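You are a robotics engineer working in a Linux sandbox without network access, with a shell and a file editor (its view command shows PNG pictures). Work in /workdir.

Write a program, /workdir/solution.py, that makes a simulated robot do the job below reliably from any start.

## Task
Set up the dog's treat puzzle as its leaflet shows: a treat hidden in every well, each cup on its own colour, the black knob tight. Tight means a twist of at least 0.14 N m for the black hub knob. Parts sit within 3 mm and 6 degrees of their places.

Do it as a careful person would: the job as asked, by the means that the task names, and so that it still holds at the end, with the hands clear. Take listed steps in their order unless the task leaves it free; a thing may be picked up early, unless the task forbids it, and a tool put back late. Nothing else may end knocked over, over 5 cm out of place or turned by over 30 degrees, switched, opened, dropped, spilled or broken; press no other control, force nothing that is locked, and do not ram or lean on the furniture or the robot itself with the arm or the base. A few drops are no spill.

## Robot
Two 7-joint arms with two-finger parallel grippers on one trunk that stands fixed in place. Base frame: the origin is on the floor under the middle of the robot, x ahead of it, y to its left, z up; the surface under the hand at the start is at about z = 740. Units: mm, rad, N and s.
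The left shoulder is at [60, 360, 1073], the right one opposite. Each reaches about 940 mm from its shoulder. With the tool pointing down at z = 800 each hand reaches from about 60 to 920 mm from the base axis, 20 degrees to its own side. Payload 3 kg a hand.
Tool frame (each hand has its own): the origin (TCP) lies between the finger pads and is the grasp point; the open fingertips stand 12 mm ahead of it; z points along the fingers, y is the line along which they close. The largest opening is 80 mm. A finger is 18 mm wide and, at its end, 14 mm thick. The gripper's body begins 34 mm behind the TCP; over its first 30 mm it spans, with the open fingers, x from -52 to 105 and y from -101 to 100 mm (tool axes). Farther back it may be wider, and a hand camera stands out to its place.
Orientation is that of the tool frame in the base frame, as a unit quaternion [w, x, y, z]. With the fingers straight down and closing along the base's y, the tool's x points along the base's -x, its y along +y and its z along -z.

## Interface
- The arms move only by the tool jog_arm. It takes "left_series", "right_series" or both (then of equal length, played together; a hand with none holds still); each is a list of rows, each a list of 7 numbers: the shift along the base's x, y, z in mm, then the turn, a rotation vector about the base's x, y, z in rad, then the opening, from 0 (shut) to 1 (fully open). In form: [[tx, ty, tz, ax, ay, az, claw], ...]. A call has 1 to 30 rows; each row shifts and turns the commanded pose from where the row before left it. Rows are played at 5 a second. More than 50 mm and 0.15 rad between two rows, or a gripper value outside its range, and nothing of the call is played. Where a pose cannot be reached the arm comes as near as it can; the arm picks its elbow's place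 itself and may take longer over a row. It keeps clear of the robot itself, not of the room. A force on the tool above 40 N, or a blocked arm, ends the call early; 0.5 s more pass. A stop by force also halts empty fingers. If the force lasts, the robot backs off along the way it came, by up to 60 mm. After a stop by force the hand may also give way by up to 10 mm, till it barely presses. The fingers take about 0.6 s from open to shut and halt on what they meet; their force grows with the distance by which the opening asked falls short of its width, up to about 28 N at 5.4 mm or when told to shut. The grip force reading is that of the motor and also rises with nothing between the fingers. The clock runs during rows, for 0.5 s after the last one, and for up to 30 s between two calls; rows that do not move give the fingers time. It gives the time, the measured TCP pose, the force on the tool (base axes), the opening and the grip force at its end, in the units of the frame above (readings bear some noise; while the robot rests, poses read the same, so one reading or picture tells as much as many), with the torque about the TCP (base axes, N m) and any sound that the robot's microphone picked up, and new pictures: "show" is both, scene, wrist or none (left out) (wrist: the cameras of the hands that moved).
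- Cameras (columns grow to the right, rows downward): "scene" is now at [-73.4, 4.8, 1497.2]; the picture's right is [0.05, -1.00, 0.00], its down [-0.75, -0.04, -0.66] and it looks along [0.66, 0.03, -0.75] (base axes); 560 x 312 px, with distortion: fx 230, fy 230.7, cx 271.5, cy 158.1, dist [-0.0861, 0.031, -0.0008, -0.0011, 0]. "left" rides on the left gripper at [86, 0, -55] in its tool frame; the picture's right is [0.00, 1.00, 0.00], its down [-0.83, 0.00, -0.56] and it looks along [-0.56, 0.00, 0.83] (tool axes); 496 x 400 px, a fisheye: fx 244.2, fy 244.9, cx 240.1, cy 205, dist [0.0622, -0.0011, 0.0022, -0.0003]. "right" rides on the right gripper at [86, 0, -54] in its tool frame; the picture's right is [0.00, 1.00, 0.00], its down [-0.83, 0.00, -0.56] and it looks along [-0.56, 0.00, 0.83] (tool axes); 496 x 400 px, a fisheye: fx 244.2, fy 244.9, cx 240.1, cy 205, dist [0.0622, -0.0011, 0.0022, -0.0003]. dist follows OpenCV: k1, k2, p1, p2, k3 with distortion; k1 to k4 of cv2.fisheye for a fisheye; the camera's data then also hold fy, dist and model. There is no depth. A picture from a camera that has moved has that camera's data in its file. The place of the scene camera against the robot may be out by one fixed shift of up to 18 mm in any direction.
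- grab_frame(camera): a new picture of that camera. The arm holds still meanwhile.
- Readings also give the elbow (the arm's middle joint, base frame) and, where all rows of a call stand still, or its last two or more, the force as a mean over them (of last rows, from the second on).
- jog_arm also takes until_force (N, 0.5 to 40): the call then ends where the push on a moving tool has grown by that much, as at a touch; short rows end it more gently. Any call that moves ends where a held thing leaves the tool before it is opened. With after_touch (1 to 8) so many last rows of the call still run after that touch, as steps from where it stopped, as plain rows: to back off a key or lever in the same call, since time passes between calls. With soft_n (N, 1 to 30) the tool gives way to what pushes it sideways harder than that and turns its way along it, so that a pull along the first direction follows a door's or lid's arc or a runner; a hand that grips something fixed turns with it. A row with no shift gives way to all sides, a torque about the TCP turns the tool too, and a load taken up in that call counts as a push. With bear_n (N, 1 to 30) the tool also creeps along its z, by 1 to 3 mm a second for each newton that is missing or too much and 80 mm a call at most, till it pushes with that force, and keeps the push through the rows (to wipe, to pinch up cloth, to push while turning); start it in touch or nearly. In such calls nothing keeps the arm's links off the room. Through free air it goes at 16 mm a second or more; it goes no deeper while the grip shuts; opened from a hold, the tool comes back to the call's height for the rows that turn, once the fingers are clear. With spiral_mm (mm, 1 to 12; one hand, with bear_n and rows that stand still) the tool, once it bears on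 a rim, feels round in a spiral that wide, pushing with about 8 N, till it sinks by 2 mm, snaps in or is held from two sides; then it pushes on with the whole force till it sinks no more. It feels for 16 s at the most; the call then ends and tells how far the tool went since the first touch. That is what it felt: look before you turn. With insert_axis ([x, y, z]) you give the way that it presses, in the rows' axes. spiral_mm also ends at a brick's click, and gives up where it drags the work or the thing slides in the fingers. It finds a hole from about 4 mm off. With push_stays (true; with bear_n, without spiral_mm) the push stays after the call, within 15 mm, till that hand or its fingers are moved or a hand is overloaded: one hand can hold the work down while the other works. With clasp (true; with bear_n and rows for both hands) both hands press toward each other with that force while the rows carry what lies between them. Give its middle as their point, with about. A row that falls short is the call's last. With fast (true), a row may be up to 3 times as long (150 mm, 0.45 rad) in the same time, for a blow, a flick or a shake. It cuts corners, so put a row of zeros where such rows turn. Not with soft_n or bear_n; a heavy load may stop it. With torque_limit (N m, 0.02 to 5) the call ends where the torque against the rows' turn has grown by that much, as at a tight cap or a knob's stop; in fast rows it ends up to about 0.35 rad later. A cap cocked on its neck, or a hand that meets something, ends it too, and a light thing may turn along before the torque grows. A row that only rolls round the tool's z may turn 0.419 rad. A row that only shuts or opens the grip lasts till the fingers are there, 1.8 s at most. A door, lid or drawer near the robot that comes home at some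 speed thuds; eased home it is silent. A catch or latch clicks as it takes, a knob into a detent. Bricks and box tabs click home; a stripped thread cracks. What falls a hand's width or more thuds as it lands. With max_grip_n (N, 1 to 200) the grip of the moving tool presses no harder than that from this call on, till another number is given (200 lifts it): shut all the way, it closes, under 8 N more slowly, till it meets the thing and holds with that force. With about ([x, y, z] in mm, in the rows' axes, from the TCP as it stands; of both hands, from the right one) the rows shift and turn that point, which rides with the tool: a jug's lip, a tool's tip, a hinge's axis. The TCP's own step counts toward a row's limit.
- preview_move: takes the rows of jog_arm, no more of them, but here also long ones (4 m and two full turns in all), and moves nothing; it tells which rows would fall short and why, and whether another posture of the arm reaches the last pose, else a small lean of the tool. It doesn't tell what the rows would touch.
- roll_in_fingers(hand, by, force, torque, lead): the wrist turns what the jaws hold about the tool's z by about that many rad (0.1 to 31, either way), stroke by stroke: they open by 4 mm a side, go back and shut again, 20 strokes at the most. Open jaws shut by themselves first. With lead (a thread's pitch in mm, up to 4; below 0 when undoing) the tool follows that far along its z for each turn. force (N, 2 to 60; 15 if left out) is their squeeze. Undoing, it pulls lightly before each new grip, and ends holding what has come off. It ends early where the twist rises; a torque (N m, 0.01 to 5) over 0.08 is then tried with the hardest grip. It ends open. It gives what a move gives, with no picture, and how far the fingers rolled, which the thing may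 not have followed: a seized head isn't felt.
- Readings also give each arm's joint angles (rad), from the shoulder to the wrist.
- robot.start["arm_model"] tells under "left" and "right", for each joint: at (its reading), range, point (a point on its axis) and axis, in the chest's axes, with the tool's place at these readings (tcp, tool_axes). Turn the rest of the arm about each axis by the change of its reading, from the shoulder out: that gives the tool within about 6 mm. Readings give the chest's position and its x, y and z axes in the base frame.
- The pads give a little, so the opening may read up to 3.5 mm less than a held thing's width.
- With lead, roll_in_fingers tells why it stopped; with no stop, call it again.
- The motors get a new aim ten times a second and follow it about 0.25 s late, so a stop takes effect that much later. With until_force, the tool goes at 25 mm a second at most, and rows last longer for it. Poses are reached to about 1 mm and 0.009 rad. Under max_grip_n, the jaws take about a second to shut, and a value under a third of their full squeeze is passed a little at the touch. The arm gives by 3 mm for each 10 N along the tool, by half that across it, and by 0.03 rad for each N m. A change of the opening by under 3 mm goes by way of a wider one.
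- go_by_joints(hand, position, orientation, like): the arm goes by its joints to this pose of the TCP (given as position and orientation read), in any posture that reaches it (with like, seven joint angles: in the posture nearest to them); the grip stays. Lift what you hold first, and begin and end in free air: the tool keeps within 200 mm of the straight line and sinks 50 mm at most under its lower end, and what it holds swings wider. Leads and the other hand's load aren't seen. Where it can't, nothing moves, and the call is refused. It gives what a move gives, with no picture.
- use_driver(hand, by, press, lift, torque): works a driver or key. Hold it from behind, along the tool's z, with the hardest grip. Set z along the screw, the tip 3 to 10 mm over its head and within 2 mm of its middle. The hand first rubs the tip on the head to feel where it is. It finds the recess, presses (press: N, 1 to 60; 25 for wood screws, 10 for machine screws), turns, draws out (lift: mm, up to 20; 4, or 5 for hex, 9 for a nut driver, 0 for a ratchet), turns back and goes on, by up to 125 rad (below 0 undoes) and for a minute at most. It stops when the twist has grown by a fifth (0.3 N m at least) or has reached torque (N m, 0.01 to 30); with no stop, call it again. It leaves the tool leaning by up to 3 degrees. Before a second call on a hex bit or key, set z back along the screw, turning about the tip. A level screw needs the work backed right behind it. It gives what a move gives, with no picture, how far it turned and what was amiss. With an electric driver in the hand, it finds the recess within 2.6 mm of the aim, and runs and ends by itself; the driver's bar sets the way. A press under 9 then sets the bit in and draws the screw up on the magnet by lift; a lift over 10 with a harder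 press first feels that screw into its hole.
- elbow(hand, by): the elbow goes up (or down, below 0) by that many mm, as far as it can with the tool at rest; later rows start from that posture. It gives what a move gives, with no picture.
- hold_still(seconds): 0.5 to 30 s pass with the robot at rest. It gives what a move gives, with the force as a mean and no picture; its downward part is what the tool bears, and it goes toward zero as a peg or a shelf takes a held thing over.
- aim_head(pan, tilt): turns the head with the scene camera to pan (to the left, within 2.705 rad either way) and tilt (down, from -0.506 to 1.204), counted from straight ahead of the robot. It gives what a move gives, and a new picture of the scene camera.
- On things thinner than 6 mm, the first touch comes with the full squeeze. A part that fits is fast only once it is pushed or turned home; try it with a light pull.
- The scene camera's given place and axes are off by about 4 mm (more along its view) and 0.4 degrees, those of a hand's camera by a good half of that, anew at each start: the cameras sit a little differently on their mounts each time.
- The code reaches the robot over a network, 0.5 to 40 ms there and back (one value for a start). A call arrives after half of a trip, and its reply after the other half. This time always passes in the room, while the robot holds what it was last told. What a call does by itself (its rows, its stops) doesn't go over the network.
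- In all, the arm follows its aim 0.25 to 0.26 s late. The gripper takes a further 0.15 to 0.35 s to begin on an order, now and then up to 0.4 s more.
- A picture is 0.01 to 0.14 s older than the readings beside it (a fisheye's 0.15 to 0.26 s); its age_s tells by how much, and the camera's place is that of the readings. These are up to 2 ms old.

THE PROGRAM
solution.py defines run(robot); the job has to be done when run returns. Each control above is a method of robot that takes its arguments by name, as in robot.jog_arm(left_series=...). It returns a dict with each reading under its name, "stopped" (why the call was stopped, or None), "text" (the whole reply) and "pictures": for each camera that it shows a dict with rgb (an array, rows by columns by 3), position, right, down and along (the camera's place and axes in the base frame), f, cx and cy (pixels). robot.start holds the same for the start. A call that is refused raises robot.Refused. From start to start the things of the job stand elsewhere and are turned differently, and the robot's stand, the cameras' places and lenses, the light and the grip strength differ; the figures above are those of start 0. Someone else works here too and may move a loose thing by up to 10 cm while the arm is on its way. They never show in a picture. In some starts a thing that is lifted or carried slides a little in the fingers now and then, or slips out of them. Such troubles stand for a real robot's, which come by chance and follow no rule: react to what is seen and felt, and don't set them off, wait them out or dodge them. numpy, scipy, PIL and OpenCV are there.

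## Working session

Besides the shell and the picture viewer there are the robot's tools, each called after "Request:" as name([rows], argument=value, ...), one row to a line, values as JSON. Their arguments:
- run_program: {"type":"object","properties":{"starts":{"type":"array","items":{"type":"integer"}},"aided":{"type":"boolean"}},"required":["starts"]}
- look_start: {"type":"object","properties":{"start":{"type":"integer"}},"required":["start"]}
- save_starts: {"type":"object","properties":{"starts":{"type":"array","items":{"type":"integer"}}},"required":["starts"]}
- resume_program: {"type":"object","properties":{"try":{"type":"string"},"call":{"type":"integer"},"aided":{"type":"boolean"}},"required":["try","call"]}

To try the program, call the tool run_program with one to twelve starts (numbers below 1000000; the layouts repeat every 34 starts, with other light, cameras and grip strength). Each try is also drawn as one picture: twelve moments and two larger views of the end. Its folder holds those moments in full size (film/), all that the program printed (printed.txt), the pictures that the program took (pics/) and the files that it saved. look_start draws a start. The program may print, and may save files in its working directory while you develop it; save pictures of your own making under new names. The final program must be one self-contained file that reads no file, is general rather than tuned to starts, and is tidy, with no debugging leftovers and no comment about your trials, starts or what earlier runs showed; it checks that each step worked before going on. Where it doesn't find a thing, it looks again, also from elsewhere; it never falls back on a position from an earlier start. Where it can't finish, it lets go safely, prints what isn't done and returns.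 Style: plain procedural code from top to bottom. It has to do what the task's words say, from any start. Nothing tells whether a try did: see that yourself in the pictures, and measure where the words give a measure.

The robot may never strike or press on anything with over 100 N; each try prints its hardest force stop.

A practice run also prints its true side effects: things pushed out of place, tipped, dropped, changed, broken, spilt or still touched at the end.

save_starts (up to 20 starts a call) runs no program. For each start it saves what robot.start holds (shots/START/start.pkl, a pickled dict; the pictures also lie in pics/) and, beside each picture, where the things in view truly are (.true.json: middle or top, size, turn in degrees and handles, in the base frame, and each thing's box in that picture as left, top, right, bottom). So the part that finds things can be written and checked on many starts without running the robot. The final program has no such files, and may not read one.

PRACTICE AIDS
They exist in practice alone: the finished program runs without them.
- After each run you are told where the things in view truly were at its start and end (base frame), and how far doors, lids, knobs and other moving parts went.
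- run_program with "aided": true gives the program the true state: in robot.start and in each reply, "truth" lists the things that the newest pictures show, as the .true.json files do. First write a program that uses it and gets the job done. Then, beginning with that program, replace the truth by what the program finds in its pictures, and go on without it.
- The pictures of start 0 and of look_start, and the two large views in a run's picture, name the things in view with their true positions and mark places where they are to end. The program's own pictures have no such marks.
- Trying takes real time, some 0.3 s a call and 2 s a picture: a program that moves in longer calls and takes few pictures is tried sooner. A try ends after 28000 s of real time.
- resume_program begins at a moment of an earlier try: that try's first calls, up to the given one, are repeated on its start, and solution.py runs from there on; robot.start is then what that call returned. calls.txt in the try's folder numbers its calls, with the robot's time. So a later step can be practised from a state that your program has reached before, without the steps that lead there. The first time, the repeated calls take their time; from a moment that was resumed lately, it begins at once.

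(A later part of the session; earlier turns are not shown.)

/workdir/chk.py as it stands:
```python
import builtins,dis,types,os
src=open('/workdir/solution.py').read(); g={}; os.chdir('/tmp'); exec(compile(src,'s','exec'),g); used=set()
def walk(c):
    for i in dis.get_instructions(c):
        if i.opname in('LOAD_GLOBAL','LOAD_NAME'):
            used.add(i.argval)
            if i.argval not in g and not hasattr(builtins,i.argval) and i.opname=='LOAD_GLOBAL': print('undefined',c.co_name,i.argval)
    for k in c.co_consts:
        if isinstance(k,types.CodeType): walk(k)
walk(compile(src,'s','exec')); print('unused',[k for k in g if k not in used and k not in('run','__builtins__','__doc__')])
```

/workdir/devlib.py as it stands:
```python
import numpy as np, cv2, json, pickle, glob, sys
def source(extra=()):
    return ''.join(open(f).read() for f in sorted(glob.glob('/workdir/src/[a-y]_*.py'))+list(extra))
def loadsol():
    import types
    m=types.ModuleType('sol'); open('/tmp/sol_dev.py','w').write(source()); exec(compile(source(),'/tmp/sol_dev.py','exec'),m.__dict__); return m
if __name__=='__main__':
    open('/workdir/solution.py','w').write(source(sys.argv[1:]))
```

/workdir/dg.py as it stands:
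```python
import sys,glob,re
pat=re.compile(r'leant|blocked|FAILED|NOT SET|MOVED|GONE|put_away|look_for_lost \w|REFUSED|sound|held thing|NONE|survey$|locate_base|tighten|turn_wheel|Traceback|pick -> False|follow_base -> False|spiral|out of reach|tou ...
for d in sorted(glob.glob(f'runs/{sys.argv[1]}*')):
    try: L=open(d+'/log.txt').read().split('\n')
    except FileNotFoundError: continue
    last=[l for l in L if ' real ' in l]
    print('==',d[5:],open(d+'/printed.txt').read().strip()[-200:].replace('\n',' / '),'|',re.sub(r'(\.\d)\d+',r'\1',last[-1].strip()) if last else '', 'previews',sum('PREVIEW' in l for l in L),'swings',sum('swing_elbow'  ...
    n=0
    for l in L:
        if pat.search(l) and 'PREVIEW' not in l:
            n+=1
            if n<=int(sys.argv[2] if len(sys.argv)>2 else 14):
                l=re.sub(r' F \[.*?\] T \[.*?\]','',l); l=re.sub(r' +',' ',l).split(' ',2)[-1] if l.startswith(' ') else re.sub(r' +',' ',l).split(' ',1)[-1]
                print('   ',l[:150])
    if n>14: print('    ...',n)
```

Request:
run_program(starts=[300,301,302,303,304,305,306,307,308,309,310,311], aided=true)

```text
start 300: the program ran to its end; ended at 1420 s after 893 calls; force stops 0; side effects: none; picture: runs/039_start300/film.png
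truly, at the start (base frame, mm): liver treat middle [604.0, 190.0, 757.0], turned -178.0 degrees; liver treat middle [607.0, 388.0, 757.0], turned -118.0 degrees; liver treat middle [466.0, 103.0, 748.0], turned -83.0 degrees; liver treat middle [529.0, 207.0, 748.0], turned 47.0 degrees; liver treat middle [584.0, 116.0, 757.0], turned -65.0 degrees; liver treat middle [512.0, 142.0, 748.0], turned 110.0 degrees; liver treat middle [547.0, -122.0, 748.0], turned 132.0 degrees; red hiding cup middle [820.0, -103.0, 766.0], turned -90.0 degrees; yellow hiding cup middle [906.0, -197.0, 762.0], turned 99.0 degrees; green hiding cup middle [820.0, -253.0, 766.0], turned -90.0 degrees; orange sliding cover middle [535.0, 354.0, 759.0], turned 90.0 degrees; white locking peg middle [725.0, -113.0, 771.0], turned -90.0 degrees; orange sliding cover middle [473.0, 274.0, 755.0], turned 29.0 degrees; white locking peg middle [600.0, -158.0, 771.0], turned -21.0 degrees; purple spinner wheel middle [810.0, 352.0, 759.0], turned -90.0 degrees; black hub knob middle [550.0, -52.0, 754.0], turned 102.0 degrees
truly, at the end (base frame, mm): red hiding cup middle [684.0, 135.0, 793.0], turned -76.0 degrees; yellow hiding cup middle [685.0, 69.0, 793.0], turned 151.0 degrees; green hiding cup middle [829.0, 102.0, 793.0], turned -14.0 degrees; orange sliding cover middle [805.0, 196.0, 791.0], turned 90.0 degrees; white locking peg middle [766.0, 197.0, 782.0], turned -30.0 degrees; orange sliding cover middle [804.0, 7.0, 791.0], turned 90.0 degrees; white locking peg middle [766.0, 8.0, 782.0], turned 39.0 degrees; purple spinner wheel middle [754.0, 101.0, 786.0], turned -90.0 degrees; black hub knob middle [754.0, 102.0, 806.0], turned 57.0 degrees
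The puzzle is set up.

start 301: the program ran to its end; ended at 1207 s after 768 calls; force stops 0; side effects: none; picture: runs/039_start301/film.png
truly, at the start (base frame, mm): liver treat middle [544.0, 195.0, 757.0], turned 74.0 degrees; liver treat middle [418.0, 95.0, 748.0], turned 49.0 degrees; liver treat middle [560.0, 408.0, 757.0], turned -9.0 degrees; liver treat middle [423.0, 234.0, 748.0], turned -179.0 degrees; liver treat middle [454.0, -31.0, 748.0], turned -167.0 degrees; liver treat middle [550.0, 139.0, 757.0], turned -107.0 degrees; liver treat middle [513.0, -125.0, 757.0], turned -94.0 degrees; red hiding cup middle [770.0, -53.0, 766.0], turned -90.0 degrees; yellow hiding cup middle [770.0, -128.0, 766.0], turned -90.0 degrees; green hiding cup middle [770.0, -203.0, 766.0], turned -90.0 degrees; orange sliding cover middle [495.0, 261.0, 761.0], turned -55.0 degrees; white locking peg middle [463.0, 41.0, 762.0], turned -161.0 degrees; orange sliding cover middle [635.0, 447.0, 764.0], turned -90.0 degrees; white locking peg middle [559.0, -139.0, 771.0], turned -131.0 degrees; purple spinner wheel middle [760.0, 402.0, 759.0], turned -90.0 degrees; black hub knob middle [534.0, -31.0, 757.0], turned -40.0 degrees
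truly, at the end (base frame, mm): red hiding cup middle [634.0, 185.0, 793.0], turned -45.0 degrees; yellow hiding cup middle [634.0, 117.0, 793.0], turned -91.0 degrees; green hiding cup middle [780.0, 152.0, 793.0], turned -120.0 degrees; orange sliding cover middle [754.0, 246.0, 791.0], turned 90.0 degrees; white locking peg middle [716.0, 246.0, 782.0], turned -71.0 degrees; orange sliding cover middle [754.0, 57.0, 791.0], turned -90.0 degrees; white locking peg middle [716.0, 57.0, 782.0], turned -71.0 degrees; purple spinner wheel middle [704.0, 152.0, 786.0], turned -90.0 degrees; black hub knob middle [704.0, 152.0, 806.0], turned -2.0 degrees
The puzzle is set up.

start 302: the program ran to its end; ended at 1224 s after 838 calls; force stops 0; side effects: none; picture: runs/039_start302/film.png
truly, at the start (base frame, mm): liver treat middle [436.0, 148.0, 748.0], turned 26.0 degrees; liver treat middle [523.0, 107.0, 757.0], turned -1.0 degrees; liver treat middle [514.0, 224.0, 757.0], turned -90.0 degrees; liver treat middle [377.0, 93.0, 748.0], turned 174.0 degrees; liver treat middle [453.0, 56.0, 748.0], turned -178.0 degrees; liver treat middle [523.0, -203.0, 757.0], turned -80.0 degrees; liver treat middle [558.0, -329.0, 757.0], turned -52.0 degrees; red hiding cup middle [859.0, -371.0, 762.0], turned 34.0 degrees; yellow hiding cup middle [770.0, -278.0, 766.0], turned -90.0 degrees; green hiding cup middle [770.0, -353.0, 766.0], turned -90.0 degrees; orange sliding cover middle [456.0, -28.0, 755.0], turned 62.0 degrees; white locking peg middle [457.0, -216.0, 762.0], turned -147.0 degrees; orange sliding cover middle [635.0, 297.0, 764.0], turned -90.0 degrees; white locking peg middle [870.0, -287.0, 762.0], turned -30.0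 degrees; purple spinner wheel middle [760.0, 252.0, 759.0], turned -90.0 degrees; black hub knob middle [540.0, -268.0, 757.0], turned -25.0 degrees
truly, at the end (base frame, mm): liver treat middle [779.0, 2.0, 767.0], turned -34.0 degrees; liver treat middle [634.0, -32.0, 767.0], turned 144.0 degrees; liver treat middle [635.0, 35.0, 767.0], turned -23.0 degrees; red hiding cup middle [635.0, 37.0, 793.0], turned 155.0 degrees; yellow hiding cup middle [634.0, -33.0, 793.0], turned -75.0 degrees; green hiding cup middle [780.0, 2.0, 793.0], turned -106.0 degrees; orange sliding cover middle [755.0, -93.0, 791.0], turned 90.0 degrees; white locking peg middle [716.0, 97.0, 782.0], turned -72.0 degrees; orange sliding cover middle [755.0, 96.0, 791.0], turned -90.0 degrees; white locking peg middle [716.0, -94.0, 782.0], turned -60.0 degrees; purple spinner wheel middle [705.0, 1.0, 786.0], turned -90.0 degrees; black hub knob middle [704.0, 2.0, 806.0], turned -8.0 degrees
The puzzle is set up.

start 303: the program ran to its end; ended at 1219 s after 851 calls; force stops 0; side effects: none; picture: runs/039_start303/film.png
truly, at the start (base frame, mm): liver treat middle [468.0, 232.0, 757.0], turned -111.0 degrees; liver treat middle [343.0, 165.0, 748.0], turned 155.0 degrees; liver treat middle [481.0, -157.0, 757.0], turned 15.0 degrees; liver treat middle [385.0, 80.0, 748.0], turned 25.0 degrees; liver treat middle [465.0, 189.0, 757.0], turned -70.0 degrees; liver treat middle [485.0, -277.0, 757.0], turned -118.0 degrees; liver treat middle [415.0, -156.0, 748.0], turned 87.0 degrees; red hiding cup middle [720.0, -153.0, 766.0], turned -90.0 degrees; yellow hiding cup middle [720.0, -228.0, 766.0], turned -90.0 degrees; green hiding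 cup middle [720.0, -303.0, 766.0], turned -90.0 degrees; orange sliding cover middle [845.0, 320.0, 755.0], turned -150.0 degrees; white locking peg middle [804.0, -254.0, 762.0], turned 128.0 degrees; orange sliding cover middle [482.0, 282.0, 764.0], turned 82.0 degrees; white locking peg middle [322.0, -95.0, 762.0], turned 118.0 degrees; purple spinner wheel middle [710.0, 302.0, 759.0], turned -90.0 degrees; black hub knob middle [461.0, -89.0, 757.0], turned -107.0 degrees
truly, at the end (base frame, mm): red hiding cup middle [584.0, 85.0, 793.0], turned -30.0 degrees; yellow hiding cup middle [584.0, 17.0, 793.0], turned -90.0 degrees; green hiding cup middle [729.0, 51.0, 793.0], turned -105.0 degrees; orange sliding cover middle [704.0, -43.0, 791.0], turned -90.0 degrees; white locking peg middle [666.0, -44.0, 782.0], turned 98.0 degrees; orange sliding cover middle [704.0, 146.0, 791.0], turned 90.0 degrees; white locking peg middle [666.0, 146.0, 782.0], turned -137.0 degrees; purple spinner wheel middle [654.0, 51.0, 786.0], turned -91.0 degrees; black hub knob middle [654.0, 52.0, 806.0], turned -87.0 degrees
The puzzle is set up.

start 304: the program ran to its end; ended at 1328 s after 876 calls; force stops 0; side effects: none; picture: runs/039_start304/film.png
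truly, at the start (base frame, mm): liver treat middle [497.0, 249.0, 751.0], turned 91.0 degrees; liver treat middle [545.0, -92.0, 757.0], turned -176.0 degrees; liver treat middle [500.0, 67.0, 752.0], turned 135.0 degrees; liver treat middle [479.0, 145.0, 748.0], turned 155.0 degrees; liver treat middle [446.0, -109.0, 748.0], turned 112.0 degrees; liver treat middle [494.0, -175.0, 748.0], turned -162.0 degrees; liver treat middle [500.0, -37.0, 752.0], turned 35.0 degrees; red hiding cup middle [427.0, -46.0, 757.0], turned 30.0 degrees; yellow hiding cup middle [770.0, -278.0, 766.0], turned -90.0 degrees; green hiding cup middle [770.0, -353.0, 766.0], turned -90.0 degrees; orange sliding cover middle [635.0, 217.0, 764.0], turned -90.0 degrees; white locking peg middle [927.0, -365.0, 762.0], turned 153.0 degrees; orange sliding cover middle [635.0, 297.0, 764.0], turned -90.0 degrees; white locking peg middle [543.0, -131.0, 771.0], turned 171.0 degrees; purple spinner wheel middle [760.0, 252.0, 759.0], turned -90.0 degrees; black hub knob middle [555.0, -232.0, 757.0], turned 83.0 degrees
truly, at the end (base frame, mm): liver treat middle [635.0, 35.0, 767.0], turned 49.0 degrees; liver treat middle [636.0, -32.0, 767.0], turned 66.0 degrees; liver treat middle [779.0, 2.0, 767.0], turned -7.0 degrees; red hiding cup middle [634.0, 35.0, 793.0], turned 58.0 degrees; yellow hiding cup middle [634.0, -33.0, 793.0], turned -75.0 degrees; green hiding cup middle [780.0, 2.0, 793.0], turned -105.0 degrees; orange sliding cover middle [754.0, 96.0, 791.0], turned -90.0 degrees; white locking peg middle [716.0, -94.0, 782.0], turned 153.0 degrees; orange sliding cover middle [754.0, -93.0, 791.0], turned -90.0 degrees; white locking peg middle [715.0, 97.0, 782.0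], turned -100.0 degrees; purple spinner wheel middle [704.0, 1.0, 786.0], turned -90.0 degrees; black hub knob middle [704.0, 2.0, 806.0], turned 103.0 degrees
The puzzle is set up.

start 305: the program ran to its end; ended at 1270 s after 847 calls; force stops 0; side effects: none; picture: runs/039_start305/film.png
truly, at the start (base frame, mm): liver treat middle [459.0, 6.0, 748.0], turned -66.0 degrees; liver treat middle [554.0, -98.0, 757.0], turned 60.0 degrees; liver treat middle [558.0, 167.0, 757.0], turned -68.0 degrees; liver treat middle [415.0, -60.0, 748.0], turned 114.0 degrees; liver treat middle [544.0, -394.0, 757.0], turned -145.0 degrees; liver treat middle [410.0, -205.0, 748.0], turned 29.0 degrees; liver treat middle [528.0, -251.0, 757.0], turned -61.0 degrees; red hiding cup middle [770.0, -253.0, 766.0], turned -90.0 degrees; yellow hiding cup middle [770.0, -328.0, 766.0], turned -90.0 degrees; green hiding cup middle [770.0, -403.0, 766.0], turned -90.0 degrees; orange sliding cover middle [486.0, 128.0, 760.0], turned -47.0 degrees; white locking peg middle [953.0, -307.0, 762.0], turned 78.0 degrees; orange sliding cover middle [494.0, 211.0, 761.0], turned -17.0 degrees; white locking peg middle [838.0, -414.0, 771.0], turned -65.0 degrees; purple spinner wheel middle [760.0, 202.0, 759.0], turned -90.0 degrees; black hub knob middle [461.0, -117.0, 749.0], turned 101.0 degrees
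truly, at the end (base frame, mm): liver treat middle [779.0, -48.0, 767.0], turned 84.0 degrees; liver treat middle [636.0, -15.0, 767.0], turned -114.0 degrees; liver treat middle [636.0, -83.0, 767.0], turned 29.0 degrees; red hiding cup middle [635.0, -14.0, 793.0], turned -30.0 degrees; yellow hiding cup middle [634.0, -82.0, 793.0], turned -75.0 degrees; green hiding cup middle [781.0, -48.0, 793.0], turned -105.0 degrees; orange sliding cover middle [755.0, 47.0, 791.0], turned -90.0 degrees; white locking peg middle [717.0, -142.0, 782.0], turned -85.0 degrees; orange sliding cover middle [755.0, -142.0, 791.0], turned -90.0 degrees; white locking peg middle [716.0, 48.0, 782.0], turned -80.0 degrees; purple spinner wheel middle [705.0, -48.0, 786.0], turned -91.0 degrees; black hub knob middle [705.0, -48.0, 806.0], turned 116.0 degrees
The puzzle is set up.

start 306: the program ran to its end; ended at 1187 s after 809 calls; force stops 0; side effects: none; picture: runs/039_start306/film.png
truly, at the start (base frame, mm): liver treat middle [369.0, 18.0, 748.0], turned 26.0 degrees; liver treat middle [504.0, -88.0, 757.0], turned -47.0 degrees; liver treat middle [446.0, 48.0, 751.0], turned -89.0 degrees; liver treat middle [404.0, 114.0, 748.0], turned -31.0 degrees; liver treat middle [477.0, 184.0, 757.0], turned -15.0 degrees; liver treat middle [475.0, 318.0, 757.0], turned -25.0 degrees; liver treat middle [478.0, 94.0, 757.0], turned 144.0 degrees; red hiding cup middle [808.0, -280.0, 762.0], turned 22.0 degrees; yellow hiding cup middle [720.0, -178.0, 766.0], turned -90.0 degrees; green hiding cup middle [880.0, -207.0, 757.0], turned -149.0 degrees; orange sliding cover middle [384.0, 255.0, 755.0], turned 160.0 degrees; white locking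 peg middle [498.0, -183.0, 771.0], turned -158.0 degrees; orange sliding cover middle [585.0, 397.0, 764.0], turned -90.0 degrees; white locking peg middle [484.0, -139.0, 771.0], turned 2.0 degrees; purple spinner wheel middle [710.0, 352.0, 759.0], turned -90.0 degrees; black hub knob middle [416.0, -25.0, 749.0], turned 2.0 degrees
truly, at the end (base frame, mm): red hiding cup middle [583.0, 136.0, 793.0], turned 125.0 degrees; yellow hiding cup middle [584.0, 68.0, 793.0], turned -90.0 degrees; green hiding cup middle [729.0, 101.0, 793.0], turned -149.0 degrees; orange sliding cover middle [704.0, 6.0, 791.0], turned -90.0 degrees; white locking peg middle [665.0, 7.0, 782.0], turned -98.0 degrees; orange sliding cover middle [704.0, 197.0, 791.0], turned -90.0 degrees; white locking peg middle [667.0, 197.0, 782.0], turned 62.0 degrees; purple spinner wheel middle [653.0, 102.0, 786.0], turned -89.0 degrees; black hub knob middle [654.0, 102.0, 806.0], turned 16.0 degrees
The puzzle is set up.

start 307: the program ran to its end; ended at 1276 s after 847 calls; force stops 0; side effects: none; picture: runs/039_start307/film.png
truly, at the start (base frame, mm): liver treat middle [447.0, 147.0, 751.0], turned 89.0 degrees; liver treat middle [515.0, 32.0, 757.0], turned -85.0 degrees; liver treat middle [470.0, 282.0, 757.0], turned -35.0 degrees; liver treat middle [417.0, -7.0, 748.0], turned 125.0 degrees; liver treat middle [471.0, 40.0, 757.0], turned -13.0 degrees; liver treat middle [371.0, -64.0, 748.0], turned 57.0 degrees; liver treat middle [483.0, -190.0, 757.0], turned -132.0 degrees; red hiding cup middle [720.0, -203.0, 766.0], turned -90.0 degrees; yellow hiding cup middle [720.0, -278.0, 766.0], turned -90.0 degrees; green hiding cup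 middle [389.0, -208.0, 757.0], turned -55.0 degrees; orange sliding cover middle [402.0, 80.0, 755.0], turned -135.0 degrees; white locking peg middle [783.0, -266.0, 771.0], turned 117.0 degrees; orange sliding cover middle [585.0, 297.0, 764.0], turned -90.0 degrees; white locking peg middle [782.0, -323.0, 760.0], turned -129.0 degrees; purple spinner wheel middle [710.0, 252.0, 759.0], turned -90.0 degrees; black hub knob middle [462.0, -128.0, 757.0], turned -167.0 degrees
truly, at the end (base frame, mm): liver treat middle [586.0, 36.0, 767.0], turned -65.0 degrees; red hiding cup middle [586.0, 36.0, 793.0], turned -30.0 degrees; yellow hiding cup middle [583.0, -32.0, 793.0], turned -86.0 degrees; green hiding cup middle [730.0, 2.0, 793.0], turned 20.0 degrees; orange sliding cover middle [705.0, -94.0, 791.0], turned -90.0 degrees; white locking peg middle [667.0, 96.0, 782.0], turned 102.0 degrees; orange sliding cover middle [705.0, 96.0, 791.0], turned -90.0 degrees; white locking peg middle [666.0, -93.0, 782.0], turned -89.0 degrees; purple spinner wheel middle [654.0, 1.0, 786.0], turned -91.0 degrees; black hub knob middle [654.0, 2.0, 806.0], turned -150.0 degrees
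The puzzle is set up.

start 308: the program ran to its end; ended at 1184 s after 777 calls; force stops 0; side effects: none; picture: runs/039_start308/film.png
truly, at the start (base frame, mm): liver treat middle [562.0, -86.0, 757.0], turned 64.0 degrees; liver treat middle [542.0, 286.0, 757.0], turned -27.0 degrees; liver treat middle [575.0, -179.0, 757.0], turned -1.0 degrees; liver treat middle [572.0, -290.0, 757.0], turned -45.0 degrees; liver treat middle [433.0, 122.0, 748.0], turned 166.0 degrees; liver treat middle [559.0, 53.0, 757.0], turned 92.0 degrees; liver treat middle [449.0, 45.0, 748.0], turned 138.0 degrees; red hiding cup middle [539.0, -17.0, 766.0], turned 45.0 degrees; yellow hiding cup middle [770.0, -228.0, 766.0], turned -90.0 degrees; green hiding cup middle [770.0, -303.0, 766.0], turned -90.0 degrees; orange sliding cover middle [535.0, 228.0, 764.0], turned -179.0 degrees; white locking peg middle [828.0, -363.0, 762.0], turned -15.0 degrees; orange sliding cover middle [535.0, 368.0, 764.0], turned 27.0 degrees; white locking peg middle [496.0, -150.0, 762.0], turned -39.0 degrees; purple spinner wheel middle [760.0, 302.0, 759.0], turned -90.0 degrees; black hub knob middle [845.0, -207.0, 756.0], turned 174.0 degrees
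truly, at the end (base frame, mm): liver treat middle [779.0, 52.0, 767.0], turned -27.0 degrees; liver treat middle [635.0, 85.0, 767.0], turned -30.0 degrees; liver treat middle [635.0, 18.0, 767.0], turned 165.0 degrees; red hiding cup middle [634.0, 85.0, 793.0], turned 91.0 degrees; yellow hiding cup middle [634.0, 17.0, 793.0], turned -90.0 degrees; green hiding cup middle [780.0, 51.0, 793.0], turned -105.0 degrees; orange sliding cover middle [753.0, 146.0, 791.0], turned -90.0 degrees; white locking peg middle [716.0, -43.0, 782.0], turned -30.0 degrees; orange sliding cover middle [754.0, -43.0, 791.0], turned 90.0 degrees; white locking peg middle [716.0, 146.0, 782.0], turned 21.0 degrees; purple spinner wheel middle [704.0, 51.0, 786.0], turned -91.0 degrees; black hub knob middle [704.0, 52.0, 806.0], turned -111.0 degrees
The puzzle is set up.

start 309: the program ran to its end; ended at 1255 s after 824 calls; force stops 0; side effects: none; picture: runs/039_start309/film.png
truly, at the start (base frame, mm): liver treat middle [535.0, 47.0, 748.0], turned 159.0 degrees; liver treat middle [479.0, 30.0, 748.0], turned -13.0 degrees; liver treat middle [605.0, 377.0, 757.0], turned 166.0 degrees; liver treat middle [492.0, -124.0, 748.0], turned 40.0 degrees; liver treat middle [500.0, -215.0, 748.0], turned -99.0 degrees; liver treat middle [526.0, -19.0, 748.0], turned 90.0 degrees; liver treat middle [550.0, 96.0, 752.0], turned 94.0 degrees; red hiding cup middle [820.0, -153.0, 766.0], turned -90.0 degrees; yellow hiding cup middle [579.0, -228.0, 766.0], turned -38.0 degrees; green hiding cup middle [820.0, -303.0, 766.0], turned -90.0 degrees; orange sliding cover middle [470.0, 104.0, 755.0], turned 146.0 degrees; white locking peg middle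 [598.0, -22.0, 771.0], turned -109.0 degrees; orange sliding cover middle [685.0, 347.0, 764.0], turned -90.0 degrees; white locking peg middle [885.0, -288.0, 771.0], turned -171.0 degrees; purple spinner wheel middle [810.0, 302.0, 759.0], turned -90.0 degrees; black hub knob middle [608.0, -143.0, 757.0], turned -99.0 degrees
truly, at the end (base frame, mm): liver treat middle [685.0, 86.0, 767.0], turned 136.0 degrees; liver treat middle [829.0, 53.0, 767.0], turned 100.0 degrees; liver treat middle [686.0, 18.0, 767.0], turned -24.0 degrees; red hiding cup middle [685.0, 85.0, 793.0], turned -30.0 degrees; yellow hiding cup middle [684.0, 18.0, 793.0], turned -39.0 degrees; green hiding cup middle [831.0, 52.0, 793.0], turned -105.0 degrees; orange sliding cover middle [805.0, -43.0, 791.0], turned -90.0 degrees; white locking peg middle [766.0, 148.0, 782.0], turned -54.0 degrees; orange sliding cover middle [805.0, 147.0, 791.0], turned -90.0 degrees; white locking peg middle [766.0, -43.0, 782.0], turned 174.0 degrees; purple spinner wheel middle [755.0, 52.0, 786.0], turned -90.0 degrees; black hub knob middle [755.0, 52.0, 806.0], turned -84.0 degrees
The puzzle is set up.

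start 310: the program ran to its end; ended at 1256 s after 819 calls; force stops 0; side effects: none; picture: runs/039_start310/film.png
truly, at the start (base frame, mm): liver treat middle [507.0, 238.0, 757.0], turned 125.0 degrees; liver treat middle [363.0, 58.0, 748.0], turned -42.0 degrees; liver treat middle [442.0, 67.0, 751.0], turned 88.0 degrees; liver treat middle [416.0, -128.0, 748.0], turned -138.0 degrees; liver treat middle [493.0, 122.0, 757.0], turned 86.0 degrees; liver treat middle [488.0, -202.0, 757.0], turned 43.0 degrees; liver treat middle [487.0, -118.0, 757.0], turned 159.0 degrees; red hiding cup middle [395.0, -72.0, 757.0], turned 178.0 degrees; yellow hiding cup middle [720.0, -278.0, 766.0], turned -90.0 degrees; green hiding cup middle [897.0, -393.0, 757.0], turned 68.0 degrees; orange sliding cover middle [585.0, 217.0, 764.0], turned -90.0 degrees; white locking peg middle [625.0, -213.0, 771.0], turned -90.0 degrees; orange sliding cover middle [585.0, 297.0, 764.0], turned -90.0 degrees; white locking peg middle [873.0, -276.0, 762.0], turned 69.0 degrees; purple spinner wheel middle [710.0, 252.0, 759.0], turned -90.0 degrees; black hub knob middle [462.0, -303.0, 757.0], turned -121.0 degrees
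truly, at the end (base frame, mm): liver treat middle [728.0, 1.0, 767.0], turned -72.0 degrees; liver treat middle [584.0, 36.0, 767.0], turned -133.0 degrees; liver treat middle [584.0, -32.0, 767.0], turned 94.0 degrees; red hiding cup middle [584.0, 35.0, 793.0], turned -152.0 degrees; yellow hiding cup middle [584.0, -33.0, 793.0], turned -75.0 degrees; green hiding cup middle [729.0, 2.0, 793.0], turned 98.0 degrees; orange sliding cover middle [704.0, 96.0, 791.0], turned -90.0 degrees; white locking peg middle [666.0, 97.0, 782.0], turned -120.0 degrees; orange sliding cover middle [704.0, -94.0, 791.0], turned -90.0 degrees; white locking peg middle [665.0, -94.0, 782.0], turned 24.0 degrees; purple spinner wheel middle [654.0, 2.0, 786.0], turned -91.0 degrees; black hub knob middle [654.0, 2.0, 806.0], turned -90.0 degrees
The puzzle is set up.

start 311: the program ran to its end; ended at 1364 s after 891 calls; force stops 0; side effects: none; picture: runs/039_start311/film.png
truly, at the start (base frame, mm): liver treat middle [484.0, 236.0, 757.0], turned 31.0 degrees; liver treat middle [498.0, 391.0, 757.0], turned 4.0 degrees; liver treat middle [492.0, -61.0, 757.0], turned -96.0 degrees; liver treat middle [446.0, -114.0, 751.0], turned 92.0 degrees; liver treat middle [383.0, 40.0, 748.0], turned -52.0 degrees; liver treat middle [446.0, -51.0, 748.0], turned -7.0 degrees; liver treat middle [446.0, -237.0, 752.0], turned 85.0 degrees; red hiding cup middle [720.0, -153.0, 766.0], turned -90.0 degrees; yellow hiding cup middle [804.0, -313.0, 763.0], turned 127.0 degrees; green hiding cup middle [720.0, -303.0, 766.0], turned -90.0 degrees; orange sliding cover middle [328.0, 112.0, 755.0], turned 41.0 degrees; white locking peg middle [449.0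, 9.0, 762.0], turned -103.0 degrees; orange sliding cover middle [585.0, 347.0, 764.0], turned -90.0 degrees; white locking peg middle [379.0, -33.0, 762.0], turned -109.0 degrees; purple spinner wheel middle [710.0, 302.0, 759.0], turned -90.0 degrees; black hub knob middle [783.0, -233.0, 757.0], turned -113.0 degrees
truly, at the end (base frame, mm): red hiding cup middle [583.0, 86.0, 793.0], turned -31.0 degrees; yellow hiding cup middle [582.0, 17.0, 793.0], turned -156.0 degrees; green hiding cup middle [728.0, 50.0, 793.0], turned -105.0 degrees; orange sliding cover middle [702.0, -43.0, 791.0], turned 90.0 degrees; white locking peg middle [664.0, 146.0, 782.0], turned -43.0 degrees; orange sliding cover middle [702.0, 146.0, 791.0], turned -90.0 degrees; white locking peg middle [663.0, -43.0, 782.0], turned -50.0 degrees; purple spinner wheel middle [652.0, 52.0, 786.0], turned -91.0 degrees; black hub knob middle [652.0, 51.0, 806.0], turned -95.0 degrees
The puzzle is set up.
```

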